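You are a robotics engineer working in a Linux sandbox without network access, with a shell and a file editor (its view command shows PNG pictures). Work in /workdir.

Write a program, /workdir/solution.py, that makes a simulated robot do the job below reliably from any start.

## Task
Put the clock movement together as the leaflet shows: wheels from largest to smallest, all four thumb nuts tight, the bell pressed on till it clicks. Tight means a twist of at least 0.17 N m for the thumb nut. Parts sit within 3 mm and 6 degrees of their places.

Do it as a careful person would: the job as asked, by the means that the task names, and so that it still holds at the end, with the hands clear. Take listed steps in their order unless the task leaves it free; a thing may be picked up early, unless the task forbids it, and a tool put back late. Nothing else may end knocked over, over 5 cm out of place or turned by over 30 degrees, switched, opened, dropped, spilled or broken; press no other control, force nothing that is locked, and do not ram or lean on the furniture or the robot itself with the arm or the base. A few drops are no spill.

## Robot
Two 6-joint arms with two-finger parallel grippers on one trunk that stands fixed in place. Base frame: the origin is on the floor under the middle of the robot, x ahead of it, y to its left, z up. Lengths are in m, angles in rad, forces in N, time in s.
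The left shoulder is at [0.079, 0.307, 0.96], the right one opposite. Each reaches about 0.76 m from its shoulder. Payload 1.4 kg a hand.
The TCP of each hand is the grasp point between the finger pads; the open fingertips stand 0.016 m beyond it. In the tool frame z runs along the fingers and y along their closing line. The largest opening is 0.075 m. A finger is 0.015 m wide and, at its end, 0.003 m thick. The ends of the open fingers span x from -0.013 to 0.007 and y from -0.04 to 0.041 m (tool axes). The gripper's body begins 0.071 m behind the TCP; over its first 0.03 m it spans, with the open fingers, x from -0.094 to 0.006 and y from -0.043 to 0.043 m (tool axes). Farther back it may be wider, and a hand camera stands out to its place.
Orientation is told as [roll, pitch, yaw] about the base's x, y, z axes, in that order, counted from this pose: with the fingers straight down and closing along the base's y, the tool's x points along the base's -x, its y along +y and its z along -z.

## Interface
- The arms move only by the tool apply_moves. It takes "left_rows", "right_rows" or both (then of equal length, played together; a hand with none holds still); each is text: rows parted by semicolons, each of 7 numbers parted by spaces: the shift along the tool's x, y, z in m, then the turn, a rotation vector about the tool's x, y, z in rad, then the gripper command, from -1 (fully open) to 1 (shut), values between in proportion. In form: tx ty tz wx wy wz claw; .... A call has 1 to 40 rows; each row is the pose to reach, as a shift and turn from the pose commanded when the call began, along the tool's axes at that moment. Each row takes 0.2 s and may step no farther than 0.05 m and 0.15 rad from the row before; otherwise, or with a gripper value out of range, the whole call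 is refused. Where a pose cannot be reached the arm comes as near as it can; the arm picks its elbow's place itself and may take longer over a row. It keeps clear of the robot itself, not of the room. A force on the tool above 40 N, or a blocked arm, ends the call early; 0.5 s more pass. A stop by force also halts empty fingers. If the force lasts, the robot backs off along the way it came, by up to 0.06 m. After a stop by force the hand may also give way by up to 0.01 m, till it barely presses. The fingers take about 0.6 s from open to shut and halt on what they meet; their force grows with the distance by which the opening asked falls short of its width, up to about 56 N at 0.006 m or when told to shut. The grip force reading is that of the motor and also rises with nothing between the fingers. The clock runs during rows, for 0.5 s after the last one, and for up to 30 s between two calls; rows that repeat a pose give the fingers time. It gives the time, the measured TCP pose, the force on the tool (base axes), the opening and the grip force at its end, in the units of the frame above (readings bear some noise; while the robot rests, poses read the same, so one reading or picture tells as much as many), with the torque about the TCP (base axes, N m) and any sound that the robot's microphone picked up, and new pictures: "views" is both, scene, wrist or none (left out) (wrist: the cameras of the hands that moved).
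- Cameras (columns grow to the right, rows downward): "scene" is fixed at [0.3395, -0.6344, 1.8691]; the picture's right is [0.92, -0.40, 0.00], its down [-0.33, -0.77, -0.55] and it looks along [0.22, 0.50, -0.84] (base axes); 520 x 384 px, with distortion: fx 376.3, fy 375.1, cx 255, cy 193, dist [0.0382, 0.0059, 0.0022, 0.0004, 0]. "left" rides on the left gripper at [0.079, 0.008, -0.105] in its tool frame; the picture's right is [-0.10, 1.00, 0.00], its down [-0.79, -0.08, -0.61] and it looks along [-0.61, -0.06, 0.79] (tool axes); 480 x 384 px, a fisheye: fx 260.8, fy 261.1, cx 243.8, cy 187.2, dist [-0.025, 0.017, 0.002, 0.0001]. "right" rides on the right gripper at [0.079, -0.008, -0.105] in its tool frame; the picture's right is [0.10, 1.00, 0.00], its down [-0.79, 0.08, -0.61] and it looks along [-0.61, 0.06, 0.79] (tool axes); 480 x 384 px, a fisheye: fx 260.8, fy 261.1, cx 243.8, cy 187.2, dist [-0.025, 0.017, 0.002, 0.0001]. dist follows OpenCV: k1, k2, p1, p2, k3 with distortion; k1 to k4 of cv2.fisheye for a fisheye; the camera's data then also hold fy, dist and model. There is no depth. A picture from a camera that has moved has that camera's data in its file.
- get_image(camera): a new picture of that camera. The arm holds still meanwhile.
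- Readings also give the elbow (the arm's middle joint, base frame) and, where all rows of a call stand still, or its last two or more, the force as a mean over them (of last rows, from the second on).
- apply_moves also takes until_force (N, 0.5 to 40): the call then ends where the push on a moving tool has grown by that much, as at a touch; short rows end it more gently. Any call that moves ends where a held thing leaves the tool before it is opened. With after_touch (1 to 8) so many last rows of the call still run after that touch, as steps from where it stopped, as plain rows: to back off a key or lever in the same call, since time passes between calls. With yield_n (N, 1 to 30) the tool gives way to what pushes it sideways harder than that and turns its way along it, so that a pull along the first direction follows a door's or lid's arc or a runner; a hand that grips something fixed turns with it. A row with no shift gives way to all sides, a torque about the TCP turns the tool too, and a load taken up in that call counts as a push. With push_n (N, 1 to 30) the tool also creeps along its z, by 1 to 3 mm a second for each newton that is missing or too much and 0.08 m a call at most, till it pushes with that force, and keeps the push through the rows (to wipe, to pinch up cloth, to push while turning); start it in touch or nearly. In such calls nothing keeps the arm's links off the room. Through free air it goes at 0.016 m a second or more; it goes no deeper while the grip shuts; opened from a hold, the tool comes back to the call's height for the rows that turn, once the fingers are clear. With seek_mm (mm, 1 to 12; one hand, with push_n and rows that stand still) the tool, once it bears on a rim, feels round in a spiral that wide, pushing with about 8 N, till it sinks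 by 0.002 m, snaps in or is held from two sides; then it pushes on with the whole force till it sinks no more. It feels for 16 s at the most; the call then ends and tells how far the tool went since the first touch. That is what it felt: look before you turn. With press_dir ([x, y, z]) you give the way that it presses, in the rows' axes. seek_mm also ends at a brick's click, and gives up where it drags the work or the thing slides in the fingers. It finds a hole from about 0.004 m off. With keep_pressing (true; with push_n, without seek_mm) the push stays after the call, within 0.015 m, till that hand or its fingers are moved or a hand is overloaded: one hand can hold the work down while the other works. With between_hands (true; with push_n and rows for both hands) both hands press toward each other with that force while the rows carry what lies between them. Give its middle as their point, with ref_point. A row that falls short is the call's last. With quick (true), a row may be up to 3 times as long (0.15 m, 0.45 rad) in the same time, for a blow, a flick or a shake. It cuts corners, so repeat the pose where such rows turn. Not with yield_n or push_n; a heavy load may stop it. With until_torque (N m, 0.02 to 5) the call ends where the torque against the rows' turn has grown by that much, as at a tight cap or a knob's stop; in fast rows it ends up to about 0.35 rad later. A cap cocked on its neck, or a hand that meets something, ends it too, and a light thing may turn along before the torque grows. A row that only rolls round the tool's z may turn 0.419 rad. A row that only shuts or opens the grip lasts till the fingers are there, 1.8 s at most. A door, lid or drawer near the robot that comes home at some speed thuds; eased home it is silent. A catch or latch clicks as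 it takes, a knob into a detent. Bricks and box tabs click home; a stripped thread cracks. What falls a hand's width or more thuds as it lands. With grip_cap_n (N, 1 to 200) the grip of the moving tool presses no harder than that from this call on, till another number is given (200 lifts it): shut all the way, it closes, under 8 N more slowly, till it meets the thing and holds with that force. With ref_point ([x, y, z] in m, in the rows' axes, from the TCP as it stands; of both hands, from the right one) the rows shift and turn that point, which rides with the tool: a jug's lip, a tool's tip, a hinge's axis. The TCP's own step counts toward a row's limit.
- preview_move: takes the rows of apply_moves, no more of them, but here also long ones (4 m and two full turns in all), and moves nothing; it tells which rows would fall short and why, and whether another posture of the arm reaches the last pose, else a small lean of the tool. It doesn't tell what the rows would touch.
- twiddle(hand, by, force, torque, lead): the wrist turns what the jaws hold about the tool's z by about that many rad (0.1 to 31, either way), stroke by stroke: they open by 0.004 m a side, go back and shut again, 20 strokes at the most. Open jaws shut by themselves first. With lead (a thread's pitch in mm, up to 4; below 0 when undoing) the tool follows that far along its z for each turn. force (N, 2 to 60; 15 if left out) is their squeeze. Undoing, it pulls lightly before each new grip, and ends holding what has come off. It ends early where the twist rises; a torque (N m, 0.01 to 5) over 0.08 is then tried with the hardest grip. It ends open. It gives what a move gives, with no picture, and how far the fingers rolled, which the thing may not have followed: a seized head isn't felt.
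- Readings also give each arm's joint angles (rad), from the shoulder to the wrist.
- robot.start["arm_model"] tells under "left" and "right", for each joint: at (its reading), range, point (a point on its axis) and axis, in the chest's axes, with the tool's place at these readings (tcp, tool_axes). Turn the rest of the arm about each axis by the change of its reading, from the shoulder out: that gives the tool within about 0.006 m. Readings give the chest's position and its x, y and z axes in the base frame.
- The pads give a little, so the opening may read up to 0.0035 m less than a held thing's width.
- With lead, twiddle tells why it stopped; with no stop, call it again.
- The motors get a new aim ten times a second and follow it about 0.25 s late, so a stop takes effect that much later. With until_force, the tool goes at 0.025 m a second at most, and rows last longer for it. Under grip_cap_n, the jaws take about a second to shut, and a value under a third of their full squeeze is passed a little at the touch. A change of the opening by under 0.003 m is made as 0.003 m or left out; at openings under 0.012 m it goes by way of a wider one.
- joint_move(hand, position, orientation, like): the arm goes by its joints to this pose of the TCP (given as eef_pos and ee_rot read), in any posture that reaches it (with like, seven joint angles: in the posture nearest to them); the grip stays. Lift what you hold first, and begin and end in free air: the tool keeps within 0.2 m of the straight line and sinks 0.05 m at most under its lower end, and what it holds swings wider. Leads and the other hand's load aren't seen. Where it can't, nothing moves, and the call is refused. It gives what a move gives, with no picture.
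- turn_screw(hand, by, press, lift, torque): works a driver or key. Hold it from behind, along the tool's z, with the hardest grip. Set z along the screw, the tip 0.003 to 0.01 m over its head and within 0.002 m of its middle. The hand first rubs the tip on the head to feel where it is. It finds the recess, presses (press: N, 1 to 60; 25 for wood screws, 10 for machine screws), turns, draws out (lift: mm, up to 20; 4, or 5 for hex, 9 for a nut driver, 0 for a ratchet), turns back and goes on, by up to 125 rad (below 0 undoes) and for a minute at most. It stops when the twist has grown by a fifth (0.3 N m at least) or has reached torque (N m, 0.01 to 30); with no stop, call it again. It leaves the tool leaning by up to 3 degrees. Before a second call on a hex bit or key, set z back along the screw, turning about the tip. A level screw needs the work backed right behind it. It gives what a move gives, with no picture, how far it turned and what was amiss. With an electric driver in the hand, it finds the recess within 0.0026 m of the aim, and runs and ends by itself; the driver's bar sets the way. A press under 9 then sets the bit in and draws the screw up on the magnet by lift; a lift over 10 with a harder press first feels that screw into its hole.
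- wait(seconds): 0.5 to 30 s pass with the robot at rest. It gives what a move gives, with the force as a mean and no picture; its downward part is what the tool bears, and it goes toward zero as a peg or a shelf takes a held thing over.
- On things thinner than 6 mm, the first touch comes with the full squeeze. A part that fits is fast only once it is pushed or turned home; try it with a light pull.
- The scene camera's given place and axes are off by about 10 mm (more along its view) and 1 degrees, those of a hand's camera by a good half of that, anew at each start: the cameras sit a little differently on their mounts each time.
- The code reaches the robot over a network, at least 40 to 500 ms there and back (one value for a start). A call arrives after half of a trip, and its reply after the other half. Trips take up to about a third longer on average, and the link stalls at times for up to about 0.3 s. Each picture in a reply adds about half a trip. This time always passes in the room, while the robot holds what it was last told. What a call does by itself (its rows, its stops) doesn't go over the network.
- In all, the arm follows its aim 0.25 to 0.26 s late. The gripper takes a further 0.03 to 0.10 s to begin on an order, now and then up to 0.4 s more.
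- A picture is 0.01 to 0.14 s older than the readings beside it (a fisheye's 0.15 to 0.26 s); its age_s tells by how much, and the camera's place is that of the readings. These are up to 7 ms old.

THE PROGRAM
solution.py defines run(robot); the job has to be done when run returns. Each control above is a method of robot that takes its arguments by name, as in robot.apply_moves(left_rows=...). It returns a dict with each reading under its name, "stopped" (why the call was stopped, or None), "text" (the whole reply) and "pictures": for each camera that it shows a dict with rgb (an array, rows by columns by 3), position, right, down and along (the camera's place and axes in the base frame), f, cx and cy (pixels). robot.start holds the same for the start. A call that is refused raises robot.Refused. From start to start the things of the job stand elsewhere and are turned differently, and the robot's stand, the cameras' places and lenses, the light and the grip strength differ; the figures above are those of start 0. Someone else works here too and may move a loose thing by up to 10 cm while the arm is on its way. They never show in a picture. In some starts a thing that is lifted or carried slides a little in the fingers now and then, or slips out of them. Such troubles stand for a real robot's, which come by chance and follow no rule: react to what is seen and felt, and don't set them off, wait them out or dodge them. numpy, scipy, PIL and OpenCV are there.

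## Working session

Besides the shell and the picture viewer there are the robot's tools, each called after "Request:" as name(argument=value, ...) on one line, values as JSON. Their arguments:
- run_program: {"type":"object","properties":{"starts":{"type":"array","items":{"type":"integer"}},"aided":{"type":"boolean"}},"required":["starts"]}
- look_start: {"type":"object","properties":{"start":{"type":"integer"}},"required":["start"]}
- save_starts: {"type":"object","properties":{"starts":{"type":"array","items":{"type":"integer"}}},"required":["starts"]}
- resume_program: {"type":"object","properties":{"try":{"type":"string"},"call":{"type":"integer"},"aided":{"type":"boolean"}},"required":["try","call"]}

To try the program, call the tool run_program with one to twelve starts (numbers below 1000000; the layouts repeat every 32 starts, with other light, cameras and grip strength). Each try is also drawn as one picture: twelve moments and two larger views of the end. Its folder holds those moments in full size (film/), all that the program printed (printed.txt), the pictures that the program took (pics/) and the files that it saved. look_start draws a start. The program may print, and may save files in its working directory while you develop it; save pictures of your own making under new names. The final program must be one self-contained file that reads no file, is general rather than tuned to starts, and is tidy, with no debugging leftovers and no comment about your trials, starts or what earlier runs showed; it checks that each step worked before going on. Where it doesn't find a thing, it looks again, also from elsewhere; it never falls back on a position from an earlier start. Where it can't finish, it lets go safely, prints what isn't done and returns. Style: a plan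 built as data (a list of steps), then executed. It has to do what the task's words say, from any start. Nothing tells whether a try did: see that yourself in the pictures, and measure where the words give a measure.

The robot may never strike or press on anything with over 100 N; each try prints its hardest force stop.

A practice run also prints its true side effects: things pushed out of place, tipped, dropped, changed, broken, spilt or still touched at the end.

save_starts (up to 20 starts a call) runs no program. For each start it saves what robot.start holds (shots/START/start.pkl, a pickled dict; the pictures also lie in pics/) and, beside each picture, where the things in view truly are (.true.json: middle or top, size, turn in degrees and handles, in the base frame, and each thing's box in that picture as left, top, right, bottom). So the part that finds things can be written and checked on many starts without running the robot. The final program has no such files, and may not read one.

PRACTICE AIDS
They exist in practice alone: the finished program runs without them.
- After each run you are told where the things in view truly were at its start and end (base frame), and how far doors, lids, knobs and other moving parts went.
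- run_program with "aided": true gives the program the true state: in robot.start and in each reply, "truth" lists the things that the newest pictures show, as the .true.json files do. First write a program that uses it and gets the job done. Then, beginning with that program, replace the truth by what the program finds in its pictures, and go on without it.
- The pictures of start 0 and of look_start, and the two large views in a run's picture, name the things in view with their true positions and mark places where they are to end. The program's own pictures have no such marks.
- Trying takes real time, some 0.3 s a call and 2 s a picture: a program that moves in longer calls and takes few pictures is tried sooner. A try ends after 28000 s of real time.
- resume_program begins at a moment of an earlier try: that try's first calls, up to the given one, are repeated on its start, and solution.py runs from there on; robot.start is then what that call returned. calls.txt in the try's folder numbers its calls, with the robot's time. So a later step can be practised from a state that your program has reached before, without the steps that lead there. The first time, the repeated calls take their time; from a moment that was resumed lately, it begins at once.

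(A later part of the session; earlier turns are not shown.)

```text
                                                                                                                                                                                      ~~~~^^^^^^^^^^^^^
  File "solution.py", line 2383, in attempt
    step.action(*step.details)
    ~~~~~~~~~~~^^^^^^^^^^^^^^^
  File "solution.py", line 1412, in survey
    self.take_stock(looks)
    ~~~~~~~~~~~~~~~^^^^^^^
  File "solution.py", line 2438, in g
    out=f(*a,**k)
  File "solution.py", line 1287, in take_stock
    self.find(thing, looks)
    ~~~~~~~~~^^^^^^^^^^^^^^
  File "solution.py", line 1215, in find
    guesses += [guess @ upright(0, 0, 0, math.pi) for guess in guesses] + [thing.pose] * (thing.place[2] > 0)
                                                                          ~~~~~~~~~~~~~^~~~~~~~~~~~~~~~~~~~~~
TypeError: can't multiply sequence by non-int of type 'numpy.bool'

start 186: the program crashed; ended at 54 s after 20 calls; force stops 0; side effects: none; picture: runs/024_start186/film.png
truly, at the start (base frame, m): clock back plate middle [0.361, -0.073, 0.803], turned -92.0 degrees; spring barrel middle [0.503, 0.202, 0.788], turned -81.0 degrees; large wheel middle [0.491, 0.278, 0.788], turned -81.0 degrees; middle wheel middle [0.514, 0.13, 0.788], turned -81.0 degrees; small wheel middle [0.524, 0.067, 0.788], turned -81.0 degrees; blued pillar middle [0.427, 0.247, 0.789], turned -81.0 degrees; blued pillar middle [0.436, 0.192, 0.789], turned -81.0 degrees; blued pillar middle [0.444, 0.137, 0.789], turned -81.0 degrees; blued pillar middle [0.453, 0.081, 0.789], turned -81.0 degrees; clock front plate middle [0.544, -0.147, 0.776], turned -60.0 degrees; thumb nut middle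 [0.568, -0.321, 0.767], turned 105.0 degrees; thumb nut middle [0.389, -0.33, 0.767], turned 132.0 degrees; thumb nut middle [0.52, -0.289, 0.767], turned -87.0 degrees; thumb nut middle [0.414, -0.399, 0.767], turned -141.0 degrees; copper bell middle [0.486, -0.433, 0.774], turned 166.0 degrees; plate rest middle [0.388, -0.255, 0.765], turned -90.0 degrees
truly, at the end (base frame, m): clock back plate middle [0.361, -0.073, 0.803], turned -92.0 degrees; spring barrel middle [0.503, 0.202, 0.788], turned -81.0 degrees; large wheel middle [0.491, 0.278, 0.788], turned -81.0 degrees; middle wheel middle [0.514, 0.13, 0.788], turned -81.0 degrees; small wheel middle [0.524, 0.067, 0.788], turned -81.0 degrees; blued pillar middle [0.427, 0.247, 0.789], turned -81.0 degrees; blued pillar middle [0.436, 0.192, 0.789], turned -81.0 degrees; blued pillar middle [0.444, 0.137, 0.789], turned -81.0 degrees; blued pillar middle [0.453, 0.081, 0.789], turned -81.0 degrees; clock front plate middle [0.544, -0.147, 0.776], turned -60.0 degrees; thumb nut middle [0.568, -0.321, 0.767], turned 105.0 degrees; thumb nut middle [0.389, -0.33, 0.767], turned 132.0 degrees; thumb nut middle [0.52, -0.289, 0.767], turned -87.0 degrees; thumb nut middle [0.414, -0.399, 0.767], turned -141.0 degrees; copper bell middle [0.486, -0.433, 0.774], turned 166.0 degrees; plate rest middle [0.388, -0.255, 0.765], turned -90.0 degrees
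truly, parts that move: sewing drawer number ten slides from 0 (shut) to 133 (open) mm: 0 at the start, 0 to 0 on the way, 0 at the end
Traceback (most recent call last):
  File "solution.py", line 2501, in run
    try: _run(r)
         ~~~~^^^
  File "solution.py", line 2395, in run
    if not attempt(job, step, ATTEMPTS):
           ~~~~~~~^^^^^^^^^^^^^^^^^^^^^
  File "solution.py", line 2495, in attempt
    k=[id(s) for s in G['plan']].index(id(step));say('STEP',k,N(),'t%.0f'%G['r'].t,'real%.0f'%(time.time()-G['t0']),step.words);G['r'].states.append((k,snapshot(job,G['plan'])));out=_att(job,step,*a);G['r'].save();return out
                                                                                                                                                                                      ~~~~^^^^^^^^^^^^^
  File "solution.py", line 2383, in attempt
    step.action(*step.details)
    ~~~~~~~~~~~^^^^^^^^^^^^^^^
  File "solution.py", line 1412, in survey
    self.take_stock(looks)
    ~~~~~~~~~~~~~~~^^^^^^^
  File "solution.py", line 2438, in g
    out=f(*a,**k)
  File "solution.py", line 1287, in take_stock
    self.find(thing, looks)
    ~~~~~~~~~^^^^^^^^^^^^^^
  File "solution.py", line 1215, in find
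    guesses += [guess @ upright(0, 0, 0, math.pi) for guess in guesses] + [thing.pose] * (thing.place[2] > 0)
                                                                          ~~~~~~~~~~~~~^~~~~~~~~~~~~~~~~~~~~~
TypeError: can't multiply sequence by non-int of type 'numpy.bool'

start 190: the program crashed; ended at 54 s after 20 calls; force stops 0; side effects: none; picture: runs/024_start190/film.png
truly, at the start (base frame, m): clock back plate middle [0.608, 0.036, 0.803], turned 73.0 degrees; spring barrel middle [0.445, 0.28, 0.788], turned -91.0 degrees; large wheel middle [0.446, 0.357, 0.788], turned -91.0 degrees; middle wheel middle [0.444, 0.207, 0.788], turned -91.0 degrees; small wheel middle [0.443, 0.144, 0.788], turned -91.0 degrees; blued pillar middle [0.378, 0.338, 0.789], turned -91.0 degrees; blued pillar middle [0.377, 0.282, 0.789], turned -91.0 degrees; blued pillar middle [0.376, 0.226, 0.789], turned -91.0 degrees; blued pillar middle [0.375, 0.17, 0.789], turned -91.0 degrees; clock front plate middle [0.464, -0.191, 0.786], turned -14.0 degrees; thumb nut middle [0.595, -0.115, 0.767], turned -8.0 degrees; thumb nut middle [0.452, -0.328, 0.767], turned -103.0 degrees; thumb nut middle [0.616, -0.175, 0.767], turned 157.0 degrees; thumb nut middle [0.524, -0.414, 0.767], turned -60.0 degrees; copper bell middle [0.429, -0.51, 0.774], turned 99.0 degrees; green baize board middle [0.414, 0.252, 0.772], turned -91.0 degrees
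truly, at the end (base frame, m): clock back plate middle [0.608, 0.036, 0.803], turned 73.0 degrees; spring barrel middle [0.445, 0.28, 0.788], turned -91.0 degrees; large wheel middle [0.446, 0.357, 0.788], turned -91.0 degrees; middle wheel middle [0.444, 0.207, 0.788], turned -91.0 degrees; small wheel middle [0.443, 0.144, 0.788], turned -91.0 degrees; blued pillar middle [0.378, 0.338, 0.789], turned -91.0 degrees; blued pillar middle [0.377, 0.282, 0.789], turned -91.0 degrees; blued pillar middle [0.376, 0.226, 0.789], turned -91.0 degrees; blued pillar middle [0.375, 0.17, 0.789], turned -91.0 degrees; clock front plate middle [0.464, -0.191, 0.786], turned -14.0 degrees; thumb nut middle [0.595, -0.115, 0.767], turned -8.0 degrees; thumb nut middle [0.452, -0.328, 0.767], turned -103.0 degrees; thumb nut middle [0.616, -0.175, 0.767], turned 157.0 degrees; thumb nut middle [0.524, -0.414, 0.767], turned -60.0 degrees; copper bell middle [0.429, -0.51, 0.774], turned 99.0 degrees; plate rest middle [0.438, -0.205, 0.765], turned -90.0 degrees
truly, parts that move: sewing drawer number ten slides from 0 (shut) to 133 (open) mm: 0 at the start, 0 to 0 on the way, 0 at the end
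Traceback (most recent call last):
  File "solution.py", line 2501, in run
    try: _run(r)
         ~~~~^^^
  File "solution.py", line 2395, in run
    if not attempt(job, step, ATTEMPTS):
           ~~~~~~~^^^^^^^^^^^^^^^^^^^^^
  File "solution.py", line 2495, in attempt
    k=[id(s) for s in G['plan']].index(id(step));say('STEP',k,N(),'t%.0f'%G['r'].t,'real%.0f'%(time.time()-G['t0']),step.words);G['r'].states.append((k,snapshot(job,G['plan'])));out=_att(job,step,*a);G['r'].save();return out
                                                                                                                                                                                      ~~~~^^^^^^^^^^^^^
  File "solution.py", line 2383, in attempt
    step.action(*step.details)
    ~~~~~~~~~~~^^^^^^^^^^^^^^^
  File "solution.py", line 1412, in survey
    self.take_stock(looks)
    ~~~~~~~~~~~~~~~^^^^^^^
  File "solution.py", line 2438, in g
    out=f(*a,**k)
  File "solution.py", line 1287, in take_stock
    self.find(thing, looks)
    ~~~~~~~~~^^^^^^^^^^^^^^
  File "solution.py", line 1215, in find
    guesses += [guess @ upright(0, 0, 0, math.pi) for guess in guesses] + [thing.pose] * (thing.place[2] > 0)
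                                                                          ~~~~~~~~~~~~~^~~~~~~~~~~~~~~~~~~~~~
TypeError: can't multiply sequence by non-int of type 'numpy.bool'

start 187: the program crashed; ended at 54 s after 20 calls; force stops 0; side effects: none; picture: runs/024_start187/film.png
truly, at the start (base frame, m): clock back plate middle [0.614, -0.059, 0.803], turned -93.0 degrees; spring barrel middle [0.499, 0.116, 0.788], turned -89.0 degrees; large wheel middle [0.497, 0.193, 0.788], turned -89.0 degrees; middle wheel middle [0.5, 0.044, 0.788], turned -89.0 degrees; small wheel middle [0.502, -0.019, 0.788], turned -89.0 degrees; blued pillar middle [0.429, 0.172, 0.789], turned -89.0 degrees; blued pillar middle [0.431, 0.116, 0.789], turned -89.0 degrees; blued pillar middle [0.432, 0.06, 0.789], turned -89.0 degrees; blued pillar middle [0.433, 0.004, 0.789], turned -89.0 degrees; clock front plate middle [0.425, -0.313, 0.786], turned 75.0 degrees; thumb nut middle [0.538, -0.361, 0.767], turned 176.0 degrees; thumb nut middle [0.487, -0.179, 0.767], turned -148.0 degrees; thumb nut middle [0.513, -0.528, 0.767], turned 131.0 degrees; thumb nut middle [0.594, -0.293, 0.767], turned 112.0 degrees; copper bell middle [0.578, -0.44, 0.774], turned -164.0 degrees; plate rest middle [0.417, -0.326, 0.765], turned -108.0 degrees
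truly, at the end (base frame, m): clock back plate middle [0.614, -0.059, 0.803], turned -93.0 degrees; spring barrel middle [0.499, 0.116, 0.788], turned -89.0 degrees; large wheel middle [0.497, 0.193, 0.788], turned -89.0 degrees; middle wheel middle [0.5, 0.044, 0.788], turned -89.0 degrees; small wheel middle [0.502, -0.019, 0.788], turned -89.0 degrees; blued pillar middle [0.429, 0.172, 0.789], turned -89.0 degrees; blued pillar middle [0.431, 0.116, 0.789], turned -89.0 degrees; blued pillar middle [0.432, 0.06, 0.789], turned -89.0 degrees; blued pillar middle [0.433, 0.004, 0.789], turned -89.0 degrees; clock front plate middle [0.425, -0.313, 0.786], turned 75.0 degrees; thumb nut middle [0.538, -0.361, 0.767], turned 176.0 degrees; thumb nut middle [0.487, -0.179, 0.767], turned -148.0 degrees; thumb nut middle [0.513, -0.528, 0.767], turned 131.0 degrees; thumb nut middle [0.594, -0.293, 0.767], turned 112.0 degrees; copper bell middle [0.578, -0.44, 0.774], turned -164.0 degrees; plate rest middle [0.417, -0.326, 0.765], turned -108.0 degrees
truly, parts that move: sewing drawer number six slides from 0 (shut) to 133 (open) mm: 0 at the start, 0 to 0 on the way, 0 at the end
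Traceback (most recent call last):
  File "solution.py", line 2501, in run
    try: _run(r)
         ~~~~^^^
  File "solution.py", line 2395, in run
    if not attempt(job, step, ATTEMPTS):
           ~~~~~~~^^^^^^^^^^^^^^^^^^^^^
  File "solution.py", line 2495, in attempt
    k=[id(s) for s in G['plan']].index(id(step));say('STEP',k,N(),'t%.0f'%G['r'].t,'real%.0f'%(time.time()-G['t0']),step.words);G['r'].states.append((k,snapshot(job,G['plan'])));out=_att(job,step,*a);G['r'].save();return out
                                                                                                                                                                                      ~~~~^^^^^^^^^^^^^
  File "solution.py", line 2383, in attempt
    step.action(*step.details)
    ~~~~~~~~~~~^^^^^^^^^^^^^^^
  File "solution.py", line 1412, in survey
    self.take_stock(looks)
    ~~~~~~~~~~~~~~~^^^^^^^
  File "solution.py", line 2438, in g
    out=f(*a,**k)
  File "solution.py", line 1287, in take_stock
    self.find(thing, looks)
    ~~~~~~~~~^^^^^^^^^^^^^^
  File "solution.py", line 1215, in find
    guesses += [guess @ upright(0, 0, 0, math.pi) for guess in guesses] + [thing.pose] * (thing.place[2] > 0)
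                                                                          ~~~~~~~~~~~~~^~~~~~~~~~~~~~~~~~~~~~
TypeError: can't multiply sequence by non-int of type 'numpy.bool'
```

```bash
cd /workdir; cat src/55_find.py src/60_bench.py; cat runs/024_start185/log.txt | head -30 | cut -c1-250
```

```text
# ---------------------------------------------------------------- finding the things

class Finder:
    """The things on the bench, and how they are found in pictures."""

    def __init__(self):
        self.belief, self.things = Filter(), []
        self.chest, self.tray, self.rest = self.add('chest', CHEST), self.add('board', TRAY), self.add('plate rest', REST)
        self.plate, self.front = self.add('back plate', BACK_PLATE), self.add('front plate', FRONT_PLATE, 14, 13)
        names = 'spring barrel', 'large wheel', 'middle wheel', 'small wheel'
        self.wheels = [self.add(*wheel, 2 * HUB_RADIUS) for wheel in zip(names, WHEELS, (25.5, 28, 31, 35))]
        self.pillars = [self.add('pillar', PILLAR, 31, 16) for _ in STUDS]
        self.nuts = [self.add('thumb nut', NUT, 10.5, 2 * NUT_RADIUS) for _ in STUDS]
        self.bell = self.add('bell', BELL, 25, 14)
        for thing, at in zip(self.wheels + self.pillars, WHEEL_PEGS + PILLAR_PEGS):
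            thing.pins[self.tray] = pose(np.array([*at, BAIZE]) * MM)
            thing.put(self.tray, thing.pins[self.tray], spread(1.2, 0.5, 0.3, 0.01))

    def add(self, *details):
        self.things.append(Thing(self.belief, *details))
        return self.things[-1]

    def evidence(self, thing, looks, most=3, trial=False):
        """Fits the thing in the pictures that show it best, and sums up by how much they speak for it.
        A trial leaves what is known as it is."""
        ranks, total = [], 0
        for look in looks:
            with look:
                shown = look.shown(thing)
                ranks.append(shown / look.distance(thing) * (shown > 2 * thing.shape.share))
        for rank, look in sorted(zip(ranks, looks), key=lambda pair: -pair[0])[:most]:
            with look:
                if rank > 0 and trial:
                    total += look.try_fit(thing).score
                elif rank > 0 and (look.see(thing) or thing in look.fits):
                    fit = look.fits[thing]
                    total += min(fit.score - thing.shape.needs, fit.good)
            if total < -0.15:
                break
        return total

    def settle_on(self, thing, guesses, sigma, looks, least=0.12, shapes=None):
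        """Of the guessed poses keeps the one that the pictures bear out best, if any. What the thing bears has a say."""
        nothing, results = (least, self.belief.state(), thing.shape, thing.bearer), []
        for guess, thing.shape in zip(guesses, shapes or [thing.shape] * len(guesses)):
            thing.put(None, guess, sigma)
            total = self.evidence(thing, looks)
            if total > least:
                total += sum(max(0, self.evidence(other, looks, 1)) for other in self.things if other.bearer is thing)
            results.append((total, self.belief.state(), thing.shape, None))
            self.belief.restore(nothing[1])
        best, state, thing.shape, thing.bearer = max([nothing, *results], key=lambda result: result[0])
        self.belief.restore(state)
        thing.found = best > least
        return thing.found

    def could_stand(self, thing, at):
        """Whether the pose is before the chest and outside the other things."""
        if self.chest.known and not 0.01 < -carried(inverse(self.chest.pose), at[:3, 3])[0] < 0.4:
            return False
        body = np.array([at[:3, 3] + UP * z for z in (0.012, 0.02)])
        aside = (thing, self.chest, self.rest, self.front if thing is self.rest else None)
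        return all(other.shape.distance(carried(inverse(other.pose), body)).min() > 0.008 for other in self.things
                   if other.known and other not in aside)

    def spots(self, thing, looks):
        """Poses on the bench at which something like the thing shows, the likeliest first."""
        found = []
        for look in looks:
            with look:
                camera = look.limb.camera
                middle = (camera[:3, 3] + unit(camera[:3, 2] * [1, 1, 0]) * 0.12) * [1, 1, 0] + UP * BENCH
                found += look.picture.scan(camera, thing.shape, middle, 0.24, 14 if thing.shape.round else 2)
        spots = []
        for _, at in sorted(found, key=lambda pair: -pair[0]):
            if self.could_stand(thing, at) and all(np.linalg.norm(at[:3, 3] - other[:3, 3]) > 0.02 for other in spots):
                spots.append(at)
        return spots

    def find_chest(self, looks):
        guesses = [upright(x, y, BENCH) for x in np.arange(0.55, 0.87, 0.05) for y in (-0.15, -0.09, -0.03)]
        return self.settle_on(self.chest, guesses, spread(15, 1, 0.1, 1), looks)

    def find(self, thing, looks, anywhere=True):
        """Looks for a thing that stands on one of its pins, or anywhere on the bench."""
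        thing.found, thing.shape = False, thing.standing if thing.fallen else thing.shape
        guesses = self.spots(thing, looks)[:8 if thing.shape.round else 4] if anywhere else []
        guesses += [bearer.pose @ local for bearer, local in thing.pins.items() if bearer.known]
        sigma = spread(4, 0.5, 0.3, 0.01) if thing.shape.round else spread(10, 0.5, 0.2, 4)
        if thing in (self.plate, self.tray):
            guesses += [guess @ upright(0, 0, 0, math.pi) for guess in guesses] + [thing.pose] * (thing.place[2] > 0)
        if thing is self.front:
            guesses, sigma = [shifted(guess, UP * REST_HEIGHT * MM / 2) for guess in guesses], spread(10, 5, 3, 4)
        return self.settle_on(thing, guesses, sigma, looks, 0.3 if thing is self.rest else 0.12)

    def ground(self, points):
        """These spots, raised onto the board or the plate that lies there."""
        level = np.full(points.shape[:-1], BENCH)
        for thing in self.tray, self.plate, self.front:
            if thing.known and thing.bearer is None:
                local = carried(inverse(thing.pose), points)
                for solid in (solid for solid in thing.shape.solids if solid.depth):
                    level = np.maximum(level, (thing.place[2] + solid.high * MM) * (solid.beside(local) < 0))
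        return np.concatenate([points[..., :2], level[..., None]], -1)

    def oddities(self, thing, looks, tone):
        """Spots at which something small shows, by its edges or by its tone; those near where the thing was come first."""
        xs, ys = np.arange(-0.35, -0.012, 0.002), np.arange(-0.52, 0.46, 0.002)
        grid = self.ground(np.dstack([*np.meshgrid(xs, ys, indexing='ij'), np.zeros((len(xs), len(ys)))]) + self.chest.place)
        total, views = 0, 0.5
        for look in looks:
            with look:
                signs, shown = look.picture.signs(look.limb.camera, grid + UP * 0.01, tone)
                total, views = total + np.sqrt(signs.clip(0)), views + shown
        worths, spots = total / views / (1 + np.linalg.norm(grid - thing.place, axis=2) / 0.3), []
        for worth, count in zip(worths.astype(np.float32), (4, 8)):
            for _ in range(count):
                row, column = np.unravel_index(worth.argmax(), worth.shape)
                if all(np.linalg.norm(grid[row, column] - spot) > 0.005 for spot in spots):
                    spots.append(grid[row, column])
                cv2.circle(worth, (int(column), int(row)), 10, 0, -1)
        return spots

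    def find_fallen(self, thing, looks):
        """Looks for a round part in each of the ways in which it can have come to rest, its middle or an end on an oddity."""
        thing.found, was, turned, sigma, ranked = False, thing.pose, TURNED[thing.standing], spread(5, 2, 3, 9), []
        self.rest.found |= self.find(self.rest, looks)
        looks = [look.unexplained({} if thing.standing is PILLAR else BARS) for look in looks]
        shapes = [Fallen(turned, tilt * DEG) for tilt in (0, *turned.rests)]
        for spot in self.oddities(thing, looks, turned.tone):
            for thing.shape in shapes:
                lies, xs, fits = math.sin(thing.shape.tilt) > 0.1, thing.shape.points[:, 0], []
                for x in np.linspace(xs.min() + 0.004, xs.max() - 0.004, 3) if lies and np.ptp(xs) > 0.02 else [xs.mean()]:
                    for yaw in np.arange(0, 360, 30 if lies else 360) * DEG:
                        thing.put(None, upright(*spot, yaw) @ pose((-x, 0, 0)), sigma)
                        fits.append((self.evidence(thing, looks, 1, True), thing.shape, thing.pose))
                ranked += sorted(fits, key=lambda fit: -fit[0])[:3]
        _, shapes, guesses = zip(*sorted(ranked, key=lambda fit: -fit[0])[:16])
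        thing.shape = thing.standing
        thing.put(None, was, sigma)
        if self.settle_on(thing, guesses, sigma, looks, 0.35 if len(looks) < 20 else 0.2, shapes) and thing.shape.tilt == 0:
            thing.shape = thing.standing
            thing.put(None, upright(*thing.place), thing.doubt(2, 0.7, 0.5, 1))
        return thing.found

    @staticmethod
    def compare(things, looks):
        for look in looks:
            with look:
                for thing in things:
                    look.see(thing)

    def take_stock(self, looks):
        """Gives up the places of the loose things that these pictures speak against, and looks for all that is missing."""
        large, small = [self.tray, self.front, self.plate, self.rest], [self.bell] + self.nuts + self.wheels + self.pillars
        for group in (large, small):
            loose = [thing for thing in group if thing.bearer in (None, self.tray)]
            for thing in loose:
                if thing.known and thing is not self.rest and self.evidence(thing, looks) < 0:
                    thing.found = False
            for thing in loose:
                if not thing.found:
                    self.find(thing, looks)
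            if group is large:
                self.compare([self.chest] + loose, looks)
        if not self.rest.found and self.front.known and self.front.bearer is None and self.front.place[2] > BENCH + 0.005:
            self.rest.put(None, upright(*self.front.place[:2], BENCH, math.pi / 2), spread(8, 0.1, 0.1, 8))


# ---------------------------------------------------------------- getting about over the bench, and looking

TRAVEL = 0.93
WIDE_OPEN = 0.075
SIDES = 0, 0.4, -0.4


class Bench(Finder):
    def __init__(self, robot):
        super().__init__()
        self.robot, self.missed, self.shunned = robot, [], []
        self.left, self.right = self.arms = [Arm(robot, self.belief, side) for side in SHOULDER]

    @staticmethod
    def arm_points(arm, tool, opening):
        """Points on the hand and on the motor that stands out from the wrist."""
        joints = joints_for(arm.side, tool)[0]
        motor = carried(tool, -LINKS[5]) + spin(UP * joints[0]) @ spin((0, joints[1:4].sum(), 0)) @ [-0.036, 0, 0]
        return np.vstack([carried(tool, hand_points(round(opening, 3))), motor + [[0.045, 0, 0], [0.032, 0.032, 0], [0.032, -0.032, 0]]])

    def clearance(self, arm, tool, opening, but=()):
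        """How far a hand in this pose keeps from the things, and (with some allowance) from the bench and the chest."""
        points = self.arm_points(arm, tool, opening)
        gaps = [points[:, 2].min() - BENCH + 0.003]
        for thing in self.things:
            if thing.known and thing not in but and not isinstance(thing.bearer, Arm):
                near = points[points[:, 2] < BENCH + 0.13] if thing is not self.chest else points
                if len(near):
                    gaps.append(thing.shape.distance(carried(inverse(thing.pose), near)).min() - 0.006 * (thing is self.chest))
        return min(gaps)

    def off_the_chest(self, arm, tool):
        """The pose, drawn back so far that the arm and its load pass the knobs."""
        points = self.arm_points(arm, tool, WIDE_OPEN)
        if arm.held:
            points = np.vstack([points, carried(tool @ arm.held.local.value, arm.held.shape.points)])
        depth = Drawers().intrusion(carried(inverse(self.chest.pose), points)) + 0.02 if self.chest.known else 0
        return shifted(tool, [-max(0, depth), 0, 0])

    def route(self, arm, tool, height=TRAVEL):
        """Aims that go up to a height, across, and down to the pose; the other arm is sent out of the way first."""
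        for other in self.arms:
            if other is not arm and not other.parked:
                self.park(other)
        return self.way(arm, tool, height)

    def way(self, arm, tool, height):
        first, last = (arm.joints_at(arm.raised(end, height)) for end in (arm.aimed, tool))
        across = [arm.raised(arm.pose_at(joints), height) for joints in [first] + arm.sweep(first, last, 0.03)]
        return arm.through([self.off_the_chest(arm, via) for via in across] + [tool], 0.04)

    def park(self, arm):
        side = np.sign(SHOULDER[arm.side][1])
        arm.move(self.way(arm, hand_pose((0.25, 0.45 * side, 0.98), 0.6 * side, 0.1), TRAVEL + 0.02))
        arm.parked = True

    def vantage(self, arm, spot, height, turn):
        """The most upright pose at this height from which the hand's camera has a clear view of the spot."""
        for tilt in np.arange(4, 46, 2) * DEG:
            tool = hand_pose(UP * height, arm.heading_to(spot) + turn, tilt)
            camera = tool @ arm.mount.value
            sight = camera[:3, :3] @ [0, -0.25, 1]
            tool = shifted(tool, spot - camera[:3, 3] - sight * (spot[2] - camera[2, 3]) / sight[2])
            if arm.room(tool) > 0.08 and np.allclose(self.off_the_chest(arm, tool), tool):
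                return tool
        return None

    def glance(self, arm):
        if arm.side not in arm.reply.get('pictures', {}):
            arm.reply['pictures'] = self.robot.get_image(camera=arm.side)['pictures']
        return Look(arm, self.things)

    def view(self, arm, spot, height=TRAVEL, turn=0.0):
        """Goes to look at the spot; gives the picture in a list, which is empty where there is no vantage."""
        tool = self.vantage(arm, spot, height, turn)
        if tool is None:
            return []
        if not arm.held:
            arm.set_opening(WIDE_OPEN)
        aims = self.route(arm, tool, min(height, TRAVEL))
        arm.move(aims + aims[-1:] * 2, True)
        return [self.glance(arm)]

    def calibrate(self):
        """Sets each arm's aim and finds its camera's place on the hand."""
        for arm in self.arms:
            arm.sync()
            if not any(arm.fit_mount(self.robot.get_image(camera=arm.side)['pictures'][arm.side]) for _ in range(3)):
                print(f'The {arm.side} fingers are hard to make out; going by the given place of that camera.')

    def survey_chest(self):
        looks = []
        for heading in (0.25, 0.0, 0.5):
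            for arm in self.arms:
                way = -heading * np.sign(SHOULDER[arm.side][1])
                place = SHOULDER[arm.side] + [0.25 * math.cos(way), 0.25 * math.sin(way), 0.02]
                aims = self.way(arm, hand_pose(place, way, 25 * DEG), TRAVEL)
                arm.move(aims + aims[-1:] * 2, True)
                looks.append(self.glance(arm))
            if self.find_chest(looks):
                return looks
        raise Trouble('the chest of drawers was not found')

    def sweep_views(self, turn):
        """Pictures of the whole bench, each taken by the nearer hand."""
        looks = []
        for k, across in enumerate(np.linspace(0.46, -0.42, 12)):
            depth = (0.1, 0.22)[(k + (turn != 0)) % 2]
            spot = self.chest.place + [-depth, across, 0]
            looks += self.view(self.left if spot[1] > 0 else self.right, spot, TRAVEL, turn)
        return looks

    def survey(self):
        """Adds pictures of the whole bench, from one side after another, till all things are found."""
        self.calibrate()
        looks, wanted = self.survey_chest(), [thing for thing in self.things if thing is not self.rest]
        for turn in SIDES:
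            looks += self.sweep_views(turn)
            self.take_stock(looks)
            if all(thing.known for thing in wanted):
                return
        raise Trouble('not found: ' + ', '.join(thing.name for thing in wanted if not thing.known))

    def locate(self, thing, looks):
        """Tells whether these pictures show where the thing is."""
        may_lie = thing.standing in TURNED
        if thing.bearer is self.plate and self.plate.known and not thing.fast and self.evidence(thing, looks) < 0:
            thing.lose()
        if may_lie and (thing.dropped or thing.fallen):
            thing.found = False
            self.compare([other for other in self.things if other is not self.chest and not isinstance(other.bearer, Arm)], looks)
            return self.find(thing, looks, False) or self.find_fallen(thing, looks) or self.find(thing, looks)
        kept = [other for other in (self.plate, self.tray, self.front) if other.known and other not in (thing, thing.bearer)]
        self.take_stock(looks)
        for other in kept:
            other.found = True
        return thing.known or may_lie and thing.bearer is not self.plate and self.find_fallen(thing, looks)

    def look_for(self, thing):
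        """Looks round about the place where the thing was and, if that fails, everywhere."""
        spot, looks = thing.place * [1, 1, 0] + UP * BENCH, []
        for arm in sorted(self.arms, key=lambda arm: arm.distance_to(spot) + 0.2 * bool(arm.held)):
            if not looks:
                for turn in SIDES:
                    looks += self.view(arm, spot + [0, 0.15 * turn, 0], TRAVEL, turn)
        for turn in SIDES:
            if looks and self.locate(thing, looks):
                return
            looks += self.sweep_views(turn)
        if not self.locate(thing, looks):
            raise Trouble(f'the {thing.name} was not found')


STEP 0 0 t0 real0 find the parts
  !! 19 apply_moves stopped in row 10 (right hand): the arm was blocked (forearm on something outside); the commanded pose is now the measured one None
PRINT 19 Trouble with "find the parts": the right arm was stopped (stopped in row 10 (right hand): the arm was blocked (forearm on something outside); the commanded pose is now the measured one)
CRASH Traceback (most recent call last):
  File "solution.py", line 2501, in run
    try: _run(r)
         ~~~~^^^
  File "solution.py", line 2395, in run
    if not attempt(job, step, ATTEMPTS):
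           ~~~~~~~^^^^^^^^^^^^^^^^^^^^^
  File "solution.py", line 2495, in attempt
    k=[id(s) for s in G['plan']].index(id(step));say('STEP',k,N(),'t%.0f'%G['r'].t,'real%.0f'%(time.time()-G['t0']),step.words);G['r'].states.append((k,snapshot(job,G['plan'])));out=_att(job,step,*a);G['r'].save();return out
                                                                                                                                                                                      ~~~~^^^^^^^^^^^^^
  File "solution.py", line 2383, in attempt
    step.action(*step.details)
    ~~~~~~~~~~~^^^^^^^^^^^^^^^
  File "solution.py", line 1412, in survey
    self.take_stock(looks)
    ~~~~~~~~~~~~~~~^^^^^^^
  File "solution.py", line 2438, in g
    out=f(*a,**k)
  File "solution.py", line 1287, in take_stock
    self.find(thing, looks)
    ~~~~~~~~~^^^^^^^^^^^^^^
  File "solution.py", line 1215, in find
    guesses += [guess @ upright(0, 0, 0, math.pi) for guess in guesses] + [thing.pose] * (thing.place[2] > 0)
                                                                          ~~~~~~~~~~~~~^~~~~~~~~~~~~~~~~~~~~~
TypeError: can't multiply sequence by non-int of type 'numpy.bool'

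END 43 t109 real188
```

View /workdir/runs/024_start185/film.png

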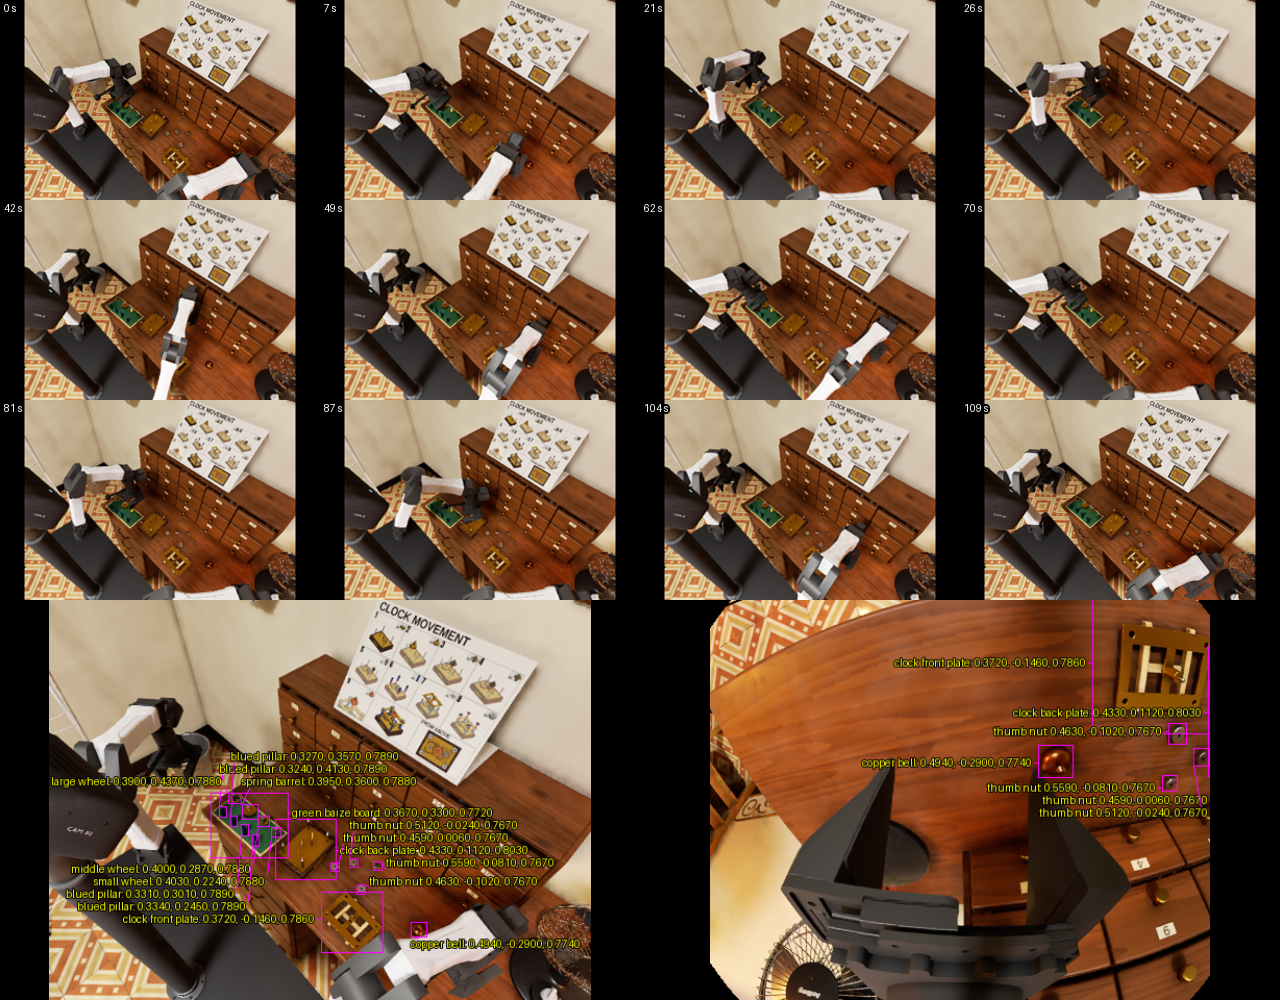

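```bash
cd /workdir; cat dev/rl.py dev/rp.py dev/s33.py; grep -n "class Drawers" -A42 src/20_shapes.py; grep -n "^CHEST" -B3 -A12 src/20_shapes.py; ls runs/024_start185/pics | head -8; cat runs/024_start185/calls.txt | cut -c1-150 | sed -n 15,22p
```

```text
"""helpers to replay looks of a full run"""
import pickle,json,cv2,numpy as np
from core import *
from viz import draw
from mont import mont
np.set_printoptions(precision=1,suppress=True,linewidth=200)
NM={'back plate':'clock back plate','front plate':'clock front plate','bell':'copper bell','pillar':'blued pillar','board':'green baize board'}
SH={'chest':CHEST,'board':TRAY,'plate rest':REST,'back plate':BACK_PLATE,'front plate':FRONT_PLATE,'spring barrel':WHEELS[0],'large wheel':WHEELS[1],'middle wheel':WHEELS[2],'small wheel':WHEELS[3],'pillar':PILLAR,'thumb nut':NUT,'bell':BELL}
class R:
    def __init__(s,name):
        s.d='/workdir/runs/'+name;s.log=pickle.load(open(s.d+'/log.pkl','rb'));L,s.states=pickle.load(open(s.d+'/looks.pkl','rb'));s.looks={l['n']:l for l in L}
        import os
        if not os.path.isdir(s.d+'/pics'): return
        fs=sorted((f for f in os.listdir(s.d+'/pics') if f.endswith('.png') and 'scene' not in f and not f.startswith('000')),key=lambda f:(int(f.split('_')[0]),f))
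        want=[(i,side) for i,c in enumerate(s.log) if i for side in sorted(c[2].get('pictures') or []) if side!='scene'];s.files=dict(zip(want,fs));assert all(k[1] in v for k,v in s.files.items()),'order'
    def truth(s,n): return s.log[n][2].get('truth',[])
    def data(s,n,side):
        d=dict(s.log[n][2]['pictures'][side]);d['rgb']=cv2.imread(f'{s.d}/pics/{s.files[n,side]}')[...,::-1];return d
    def pic(s,n):
        l=s.looks[n];P=Picture(s.data(n,l['side']));tc=inverse(l['mount'])
        for side in (1,-1):
            for part in FINGER_PARTS: P.cover(carried(tc,(part*MM+[0,l['opening']/2,0])*[1,side,1]))
        P.blind[295:]=1;return P
    def shape(s,n,k):
        l=s.looks[n];nm=l['things'][k][0];return MOVEMENT if nm=='back plate' and l['closed'] else SH[nm]
    def screens(s,n,k):
        l=s.looks[n];C=l['camera'];p=l['things'][k][1][:3,3];far=np.linalg.norm(p-C[:3,3])
        return [(s.shape(n,j),inverse(C)@t[1]) for j,t in enumerate(l['things']) if j!=k and t[2] and np.linalg.norm(t[1][:3,3]-C[:3,3])<far+.1 and np.linalg.norm(t[1][:3,3]-p)<.25]
    def fit(s,n,k,sig=(1,1,1,1),P=None,shape=None):
        l=s.looks[n];P=P or s.pic(n);sh=shape or s.shape(n,k);sg=spread(*sig[:3],.01 if sh.round else sig[3])
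        return P.fit(sh,inverse(l['camera'])@l['things'][k][1],np.diag(sg**2),s.screens(n,k))
"""replay the looks of a step through the present filter; compare held thing with the truth"""
from rl import *
import core,sys
class Fake:
    Refused=Exception
    def __init__(s,r):
        s.start=dict(r.log[0][2]);s.start['pictures']={k:dict(v) for k,v in s.start['pictures'].items()}
def setup(r,st):
    job=Assembler(Fake(r));allt=list(job.things);job.belief.restore(st['belief'])
    for t,(b,f) in zip(allt,st['things']): t.bearer=None if b is None else getattr(job,b) if isinstance(b,str) else allt[b];t.found=f
    for a,d in zip(job.arms,st['arms']): a.__dict__.update(d)
    if st['closed']: job.plate.shape=core.MOVEMENT;job.things[:]=[t for t in job.things if t not in (job.front,*job.wheels,*job.pillars)]
    return job
def feed(r,job,n):
    l=r.looks[n];arm=getattr(job,l['side']);m=n
    while 'time' not in r.log[m][2] or l['side']+'_eef_pos' not in r.log[m][2]: m-=1
    o=dict(r.log[m][2]);o['pictures']={l['side']:r.data(n,l['side'])};arm.read(o);return arm
def rel(r,n,job,th):
    T=r.truth(n);P=[t for t in T if t['name']=='clock back plate'];L=[t for t in T if t['name']==NM.get(th.name,th.name)]
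    if not P or not L: return None
    t=min(L,key=lambda t:np.linalg.norm(th.place+UP*.01-t['centre']));P=P[0]
    h={'thumb nut':.007,'pillar':.021,'bell':.014}.get(th.name,.02);mid=carried(th.pose,UP*h)
    PP=job.plate.pose;true=spin(-UP*P['yaw']*DEG)@(np.array(t['centre'])-[*P['centre'][:2],BENCH])
    return mid-carried(PP,true),t['tilt']
def episodes(r,steps):
    ends=[s['n'] for k,s in r.states[1:]]+[10**6]
    for (k,st),end in zip(r.states,ends):
        if k in steps: yield k,st,[n for n in r.looks if st['n']<n<=end]
def replay(r,k,st,ns,most=4):
    job=setup(r,st);out=[];held=0
    first=[n for n in ns if r.looks[n]['held'] is not None][0];th=job.things[r.looks[first]['held']]
    for n in ns:
        arm=feed(r,job,n)
        if r.looks[n]['held'] is None:
            if held: break
            job.look(arm,th,th.doubt(3,.2,.1,1.5))
        else:
            if not held: job.take_over(arm,th);arm.held=th
            held+=1
            lk=job.look(arm,anew=True) if held<3 else job.look(arm,job.plate,job.plate.doubt(3,.2,.1,1.5))
            e=rel(r,n,job,th)
            if held>3 and e is not None and lk.saw(job.plate):
                u=unit(th.place-arm.camera[:3,3]);v=unit(np.cross(UP,u));out.append([e[0]@u/MM,e[0]@v/MM,e[0]@np.cross(u,v)/MM,e[1]-math.acos(min(1,th.pose[2,2]))/DEG,lk.fits[th].score*100,math.acos(-u[2])/DEG])
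                if len(out)>=most: break
    return np.mean(out,0) if out else None
def report(names,steps=(12,13,14,15)):
    A=[]
    for nm in names:
        r=R(nm)
        for k,st,ns in episodes(r,steps):
            e=replay(r,k,st,ns)
            if e is not None: A.append(e)
    A=np.array(A);print('range',A[:,0],'rms',np.sqrt((A[:,:3]**2).mean(0)));return A
if __name__=='__main__':
    print(report(sys.argv[1:]))
from rp import *
def state(run,k,which=0):
    r=R(run);st=[s for j,s in r.states if j==k][which];job=setup(r,st);allt=None
    return r,st,job
def setup2(run,k):
    r=R(run);st=[s for j,s in r.states if j==k][0];job=Assembler(Fake(r));allt=list(job.things);plan=make_plan(job);job.belief.restore(st['belief'])
    for t,(b,f) in zip(allt,st['things']): t.bearer=None if b is None else getattr(job,b) if isinstance(b,str) else allt[b];t.found=f
    for a,d in zip(job.arms,st['arms']): a.__dict__.update(d)
    for f,(j,seat) in zip(plan[1].details[0],st['fit']): f.thing=allt[j];f.seat=seat
    if st['closed']: job.plate.shape=core.MOVEMENT;job.things[:]=[t for t in job.things if t not in (job.front,*job.wheels,*job.pillars)]
    return r,job,plan
def why(job,arm,th,place,wider,rise):
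    for tilt in np.arange(8,57,6)*DEG:
        s=''
        for turn in np.arange(-40,41,20)*DEG:
            tool=pinching(place+UP*th.pinch,arm.heading_to(place)+turn,tilt);rm=min(arm.room(tool),arm.room(shifted(tool,UP*rise)))
            pts=job.arm_points(arm,tool,th.width+wider);G={'bench':pts[:,2].min()-BENCH+.003}
            for t in job.things:
                if t.known and t is not th:
                    near=pts[pts[:,2]<BENCH+.13] if t is not job.chest else pts
                    G[t.name]=min(G.get(t.name,9),t.shape.distance(carried(inverse(t.pose),near)).min()-.006*(t is job.chest))
            m=min(G,key=G.get);s+='  %5.2f %3.0f%-6s'%(rm,G[m]/MM,m[:6])
        if ' 0.' in s or '-0.0' in s: print('   t%2.0f'%(tilt/DEG),s)
if __name__=='__main__':
  for run,k in (('020_start124',12),('020_start106',12),('020_start105',15)):
    r,job,plan=setup2(run,k);f=plan[k].details[0];th=f.thing;goal=job.plate.pose@f.seat
    print(run,th.place/MM,'goal',goal[:3,3]/MM,'chest',job.chest.place/MM,'offs',job.right.offsets.value/DEG,'d %.0f'%(job.right.distance_to(th.place)/MM))
    why(job,job.right,th,th.place,.02,.036)
    for a in job.arms: print('  goal',a.side,'%.0f'%(a.distance_to(goal[:3,3])/MM),[int(t/DEG+.5) for t in TILTS if job.giving(a,th,goal,f.top,t)[0]<math.inf])
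    print('  free',len(job.free_poses(th)),job.relay(th,goal,f.top,f.care)[0])
53:class Drawers:
54-    """All that lies behind the plane x = 0, and in front of it: the top board's rim, upright ridges that cover the
55-    columns of knobs, and the fan beside the chest."""
56-    PITCH, KNOB_RADIUS, KNOB_LENGTH, RIM, RIM_LEVEL = 178, 16, 27, 17, 230
57-    FAN_X, FAN_Y, FAN_Z = -165, -490, 130
58-
59-    def distance(self, points):
60-        x, y, z = np.moveaxis(points / MM, -1, 0)
61-        knobs = np.maximum(abs(wrapped(y, self.PITCH)) - self.KNOB_RADIUS, -x - self.KNOB_LENGTH)
62-        fan = np.max([self.FAN_X - x, y - self.FAN_Y, self.FAN_Z - z], 0)
63-        return np.min([-x - self.RIM * (z > self.RIM_LEVEL), knobs, fan], 0) * MM
64-
65-    def intrusion(self, points):
66-        """How far the points have to be drawn back to pass along the front."""
67-        return (points[:, 0] - np.where(points[:, 1] < (self.FAN_Y + 15) * MM, self.FAN_X, -self.KNOB_LENGTH) * MM).max()
68-
69-    @staticmethod
70-    def hides(_, points):
71-        return np.zeros(len(points), bool)
72-
73-
74-def ring(radius, z, tone, at=(0, 0), weight=1.0, hollow=False, facing=0):
75-    """A level circle; with facing 1 only the half toward the eye counts, with -1 only the other."""
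76-    count = int(np.clip(radius * 2.4, 8, 40))
77-    angles = np.arange(count) * 2 * math.pi / count
78-    out = np.c_[np.cos(angles), np.sin(angles), np.zeros(count)]
79-    return [Edge(out * radius + [*at, z], np.cross(UP, out) * 2 * math.pi * radius / count, out if hollow else -out, tone, weight,
80-                 facing=facing)]
81-
82-
83-def line(a, b, inward, tone, weight=1.0, bulge=0.0, pitch=6):
84-    a, b = np.array(a, float), np.array(b, float)
85-    count = max(1, round(np.linalg.norm(b - a) / pitch))
86-    points = a + (b - a) * ((np.arange(count) + 0.5) / count)[:, None]
87-    return [Edge(points, np.tile((b - a) / count, (count, 1)), np.tile(inward, (count, 1)), tone, weight, bulge)]
88-
89-
90-def oblong(half_x, half_y, z, tone, at=(0, 0), hollow=False, drop=0.0, slack=0.3):
91-    """A level rectangle; where its side face shows, the outline lies lower by the drop."""
92-    corners = np.array([[1, 1, 0], [-1, 1, 0], [-1, -1, 0], [1, -1, 0]]) * [half_x, half_y, 0] + [*at, z]
93-    sides = []
94-    for a, b in zip(corners, np.roll(corners, -1, 0)):
95-        way = unit(b - a)
254-TRAY = Shape(oblong(123.1, 54.7, BAIZE, GREEN), [Solid(130, 0, BAIZE - 0.3, depth=62)], False, 0.6)
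255-REST = Shape([edge for x in (-35, 35) for edge in oblong(5, 56, REST_HEIGHT, PALE, (x, 0), drop=REST_HEIGHT)],
256-             [Solid(4.5, 0, REST_HEIGHT - 0.3, (x, 0), 56) for x in (-35, 35)] + [Solid(30, 0, 5, depth=6)], False)
257:CHEST = Shape([label(y, z) for y in np.arange(-2, 3) * Drawers.PITCH for z in (95, 209)], [Drawers()], False,
258-              share=0.12, range_=1.0)
259-WHEELS = [wheel(25.4, 4.6, BRASS, ring(21.7, 17.2, BRASS), [Solid(21.2, 0, 16.9)]),
260-          wheel(23, 20.1, BRASS, ring(15.6, 20.1, BRASS, hollow=True)),
261-          wheel(18.3, 23.1, BRASS, ring(12, 23.1, BRASS, hollow=True) + FOOT),
262-          wheel(13.2, 27.4, ANY, ring(13.2, 27.4, GREY, weight=0.3) + ring(8.7, 27.4, ANY, hollow=True, weight=0.5) + FOOT)]
263-PILLAR = Shape(ring(7.8, 42.3, BLUE, facing=-1) + ring(3.25, 41, DARK) + ring(7.6, 0.5, DARK, facing=1)
264-               + rod(5.7, 10, 14, DARK) + rod(6.6, 19, 23, DARK) + rod(5.7, 28, 32, DARK),
265-               [Solid(5.3, 0, 40.5), Solid(7.2, 0, 3), Solid(7.2, 38, 40.5)])
266-NUT = Shape(ring(11.85, NUT_HEIGHT, GREY, facing=-1) + ring(11.85, 12.3, GREY, weight=0.7, facing=1)
267-            + ring(2.6, NUT_HEIGHT, DARK, weight=2.5), [Solid(NUT_RADIUS - 0.5, 0, NUT_HEIGHT - 0.2)], needs=0.42, range_=0.42)
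268-BELL = Shape(ring(21.8, 0.7, COPPER) + ring(7.5, 25.4, ANY, weight=0.5), [Solid(21, 1, 4), Solid(17, 0, 10), Solid(6, 0, BELL_HEIGHT - 3.5)],
269-             range_=0.42)
000_left.json
000_left.png
000_right.json
000_right.png
000_scene.json
000_scene.png
002_left.json
002_left.png
15 41.7 s apply_moves
16 44.0 s apply_moves
17 46.5 s apply_moves
18 49.3 s apply_moves
19 52.8 s apply_moves
20 53.7 s apply_moves
21 55.0 s apply_moves
22 55.8 s apply_moves
```

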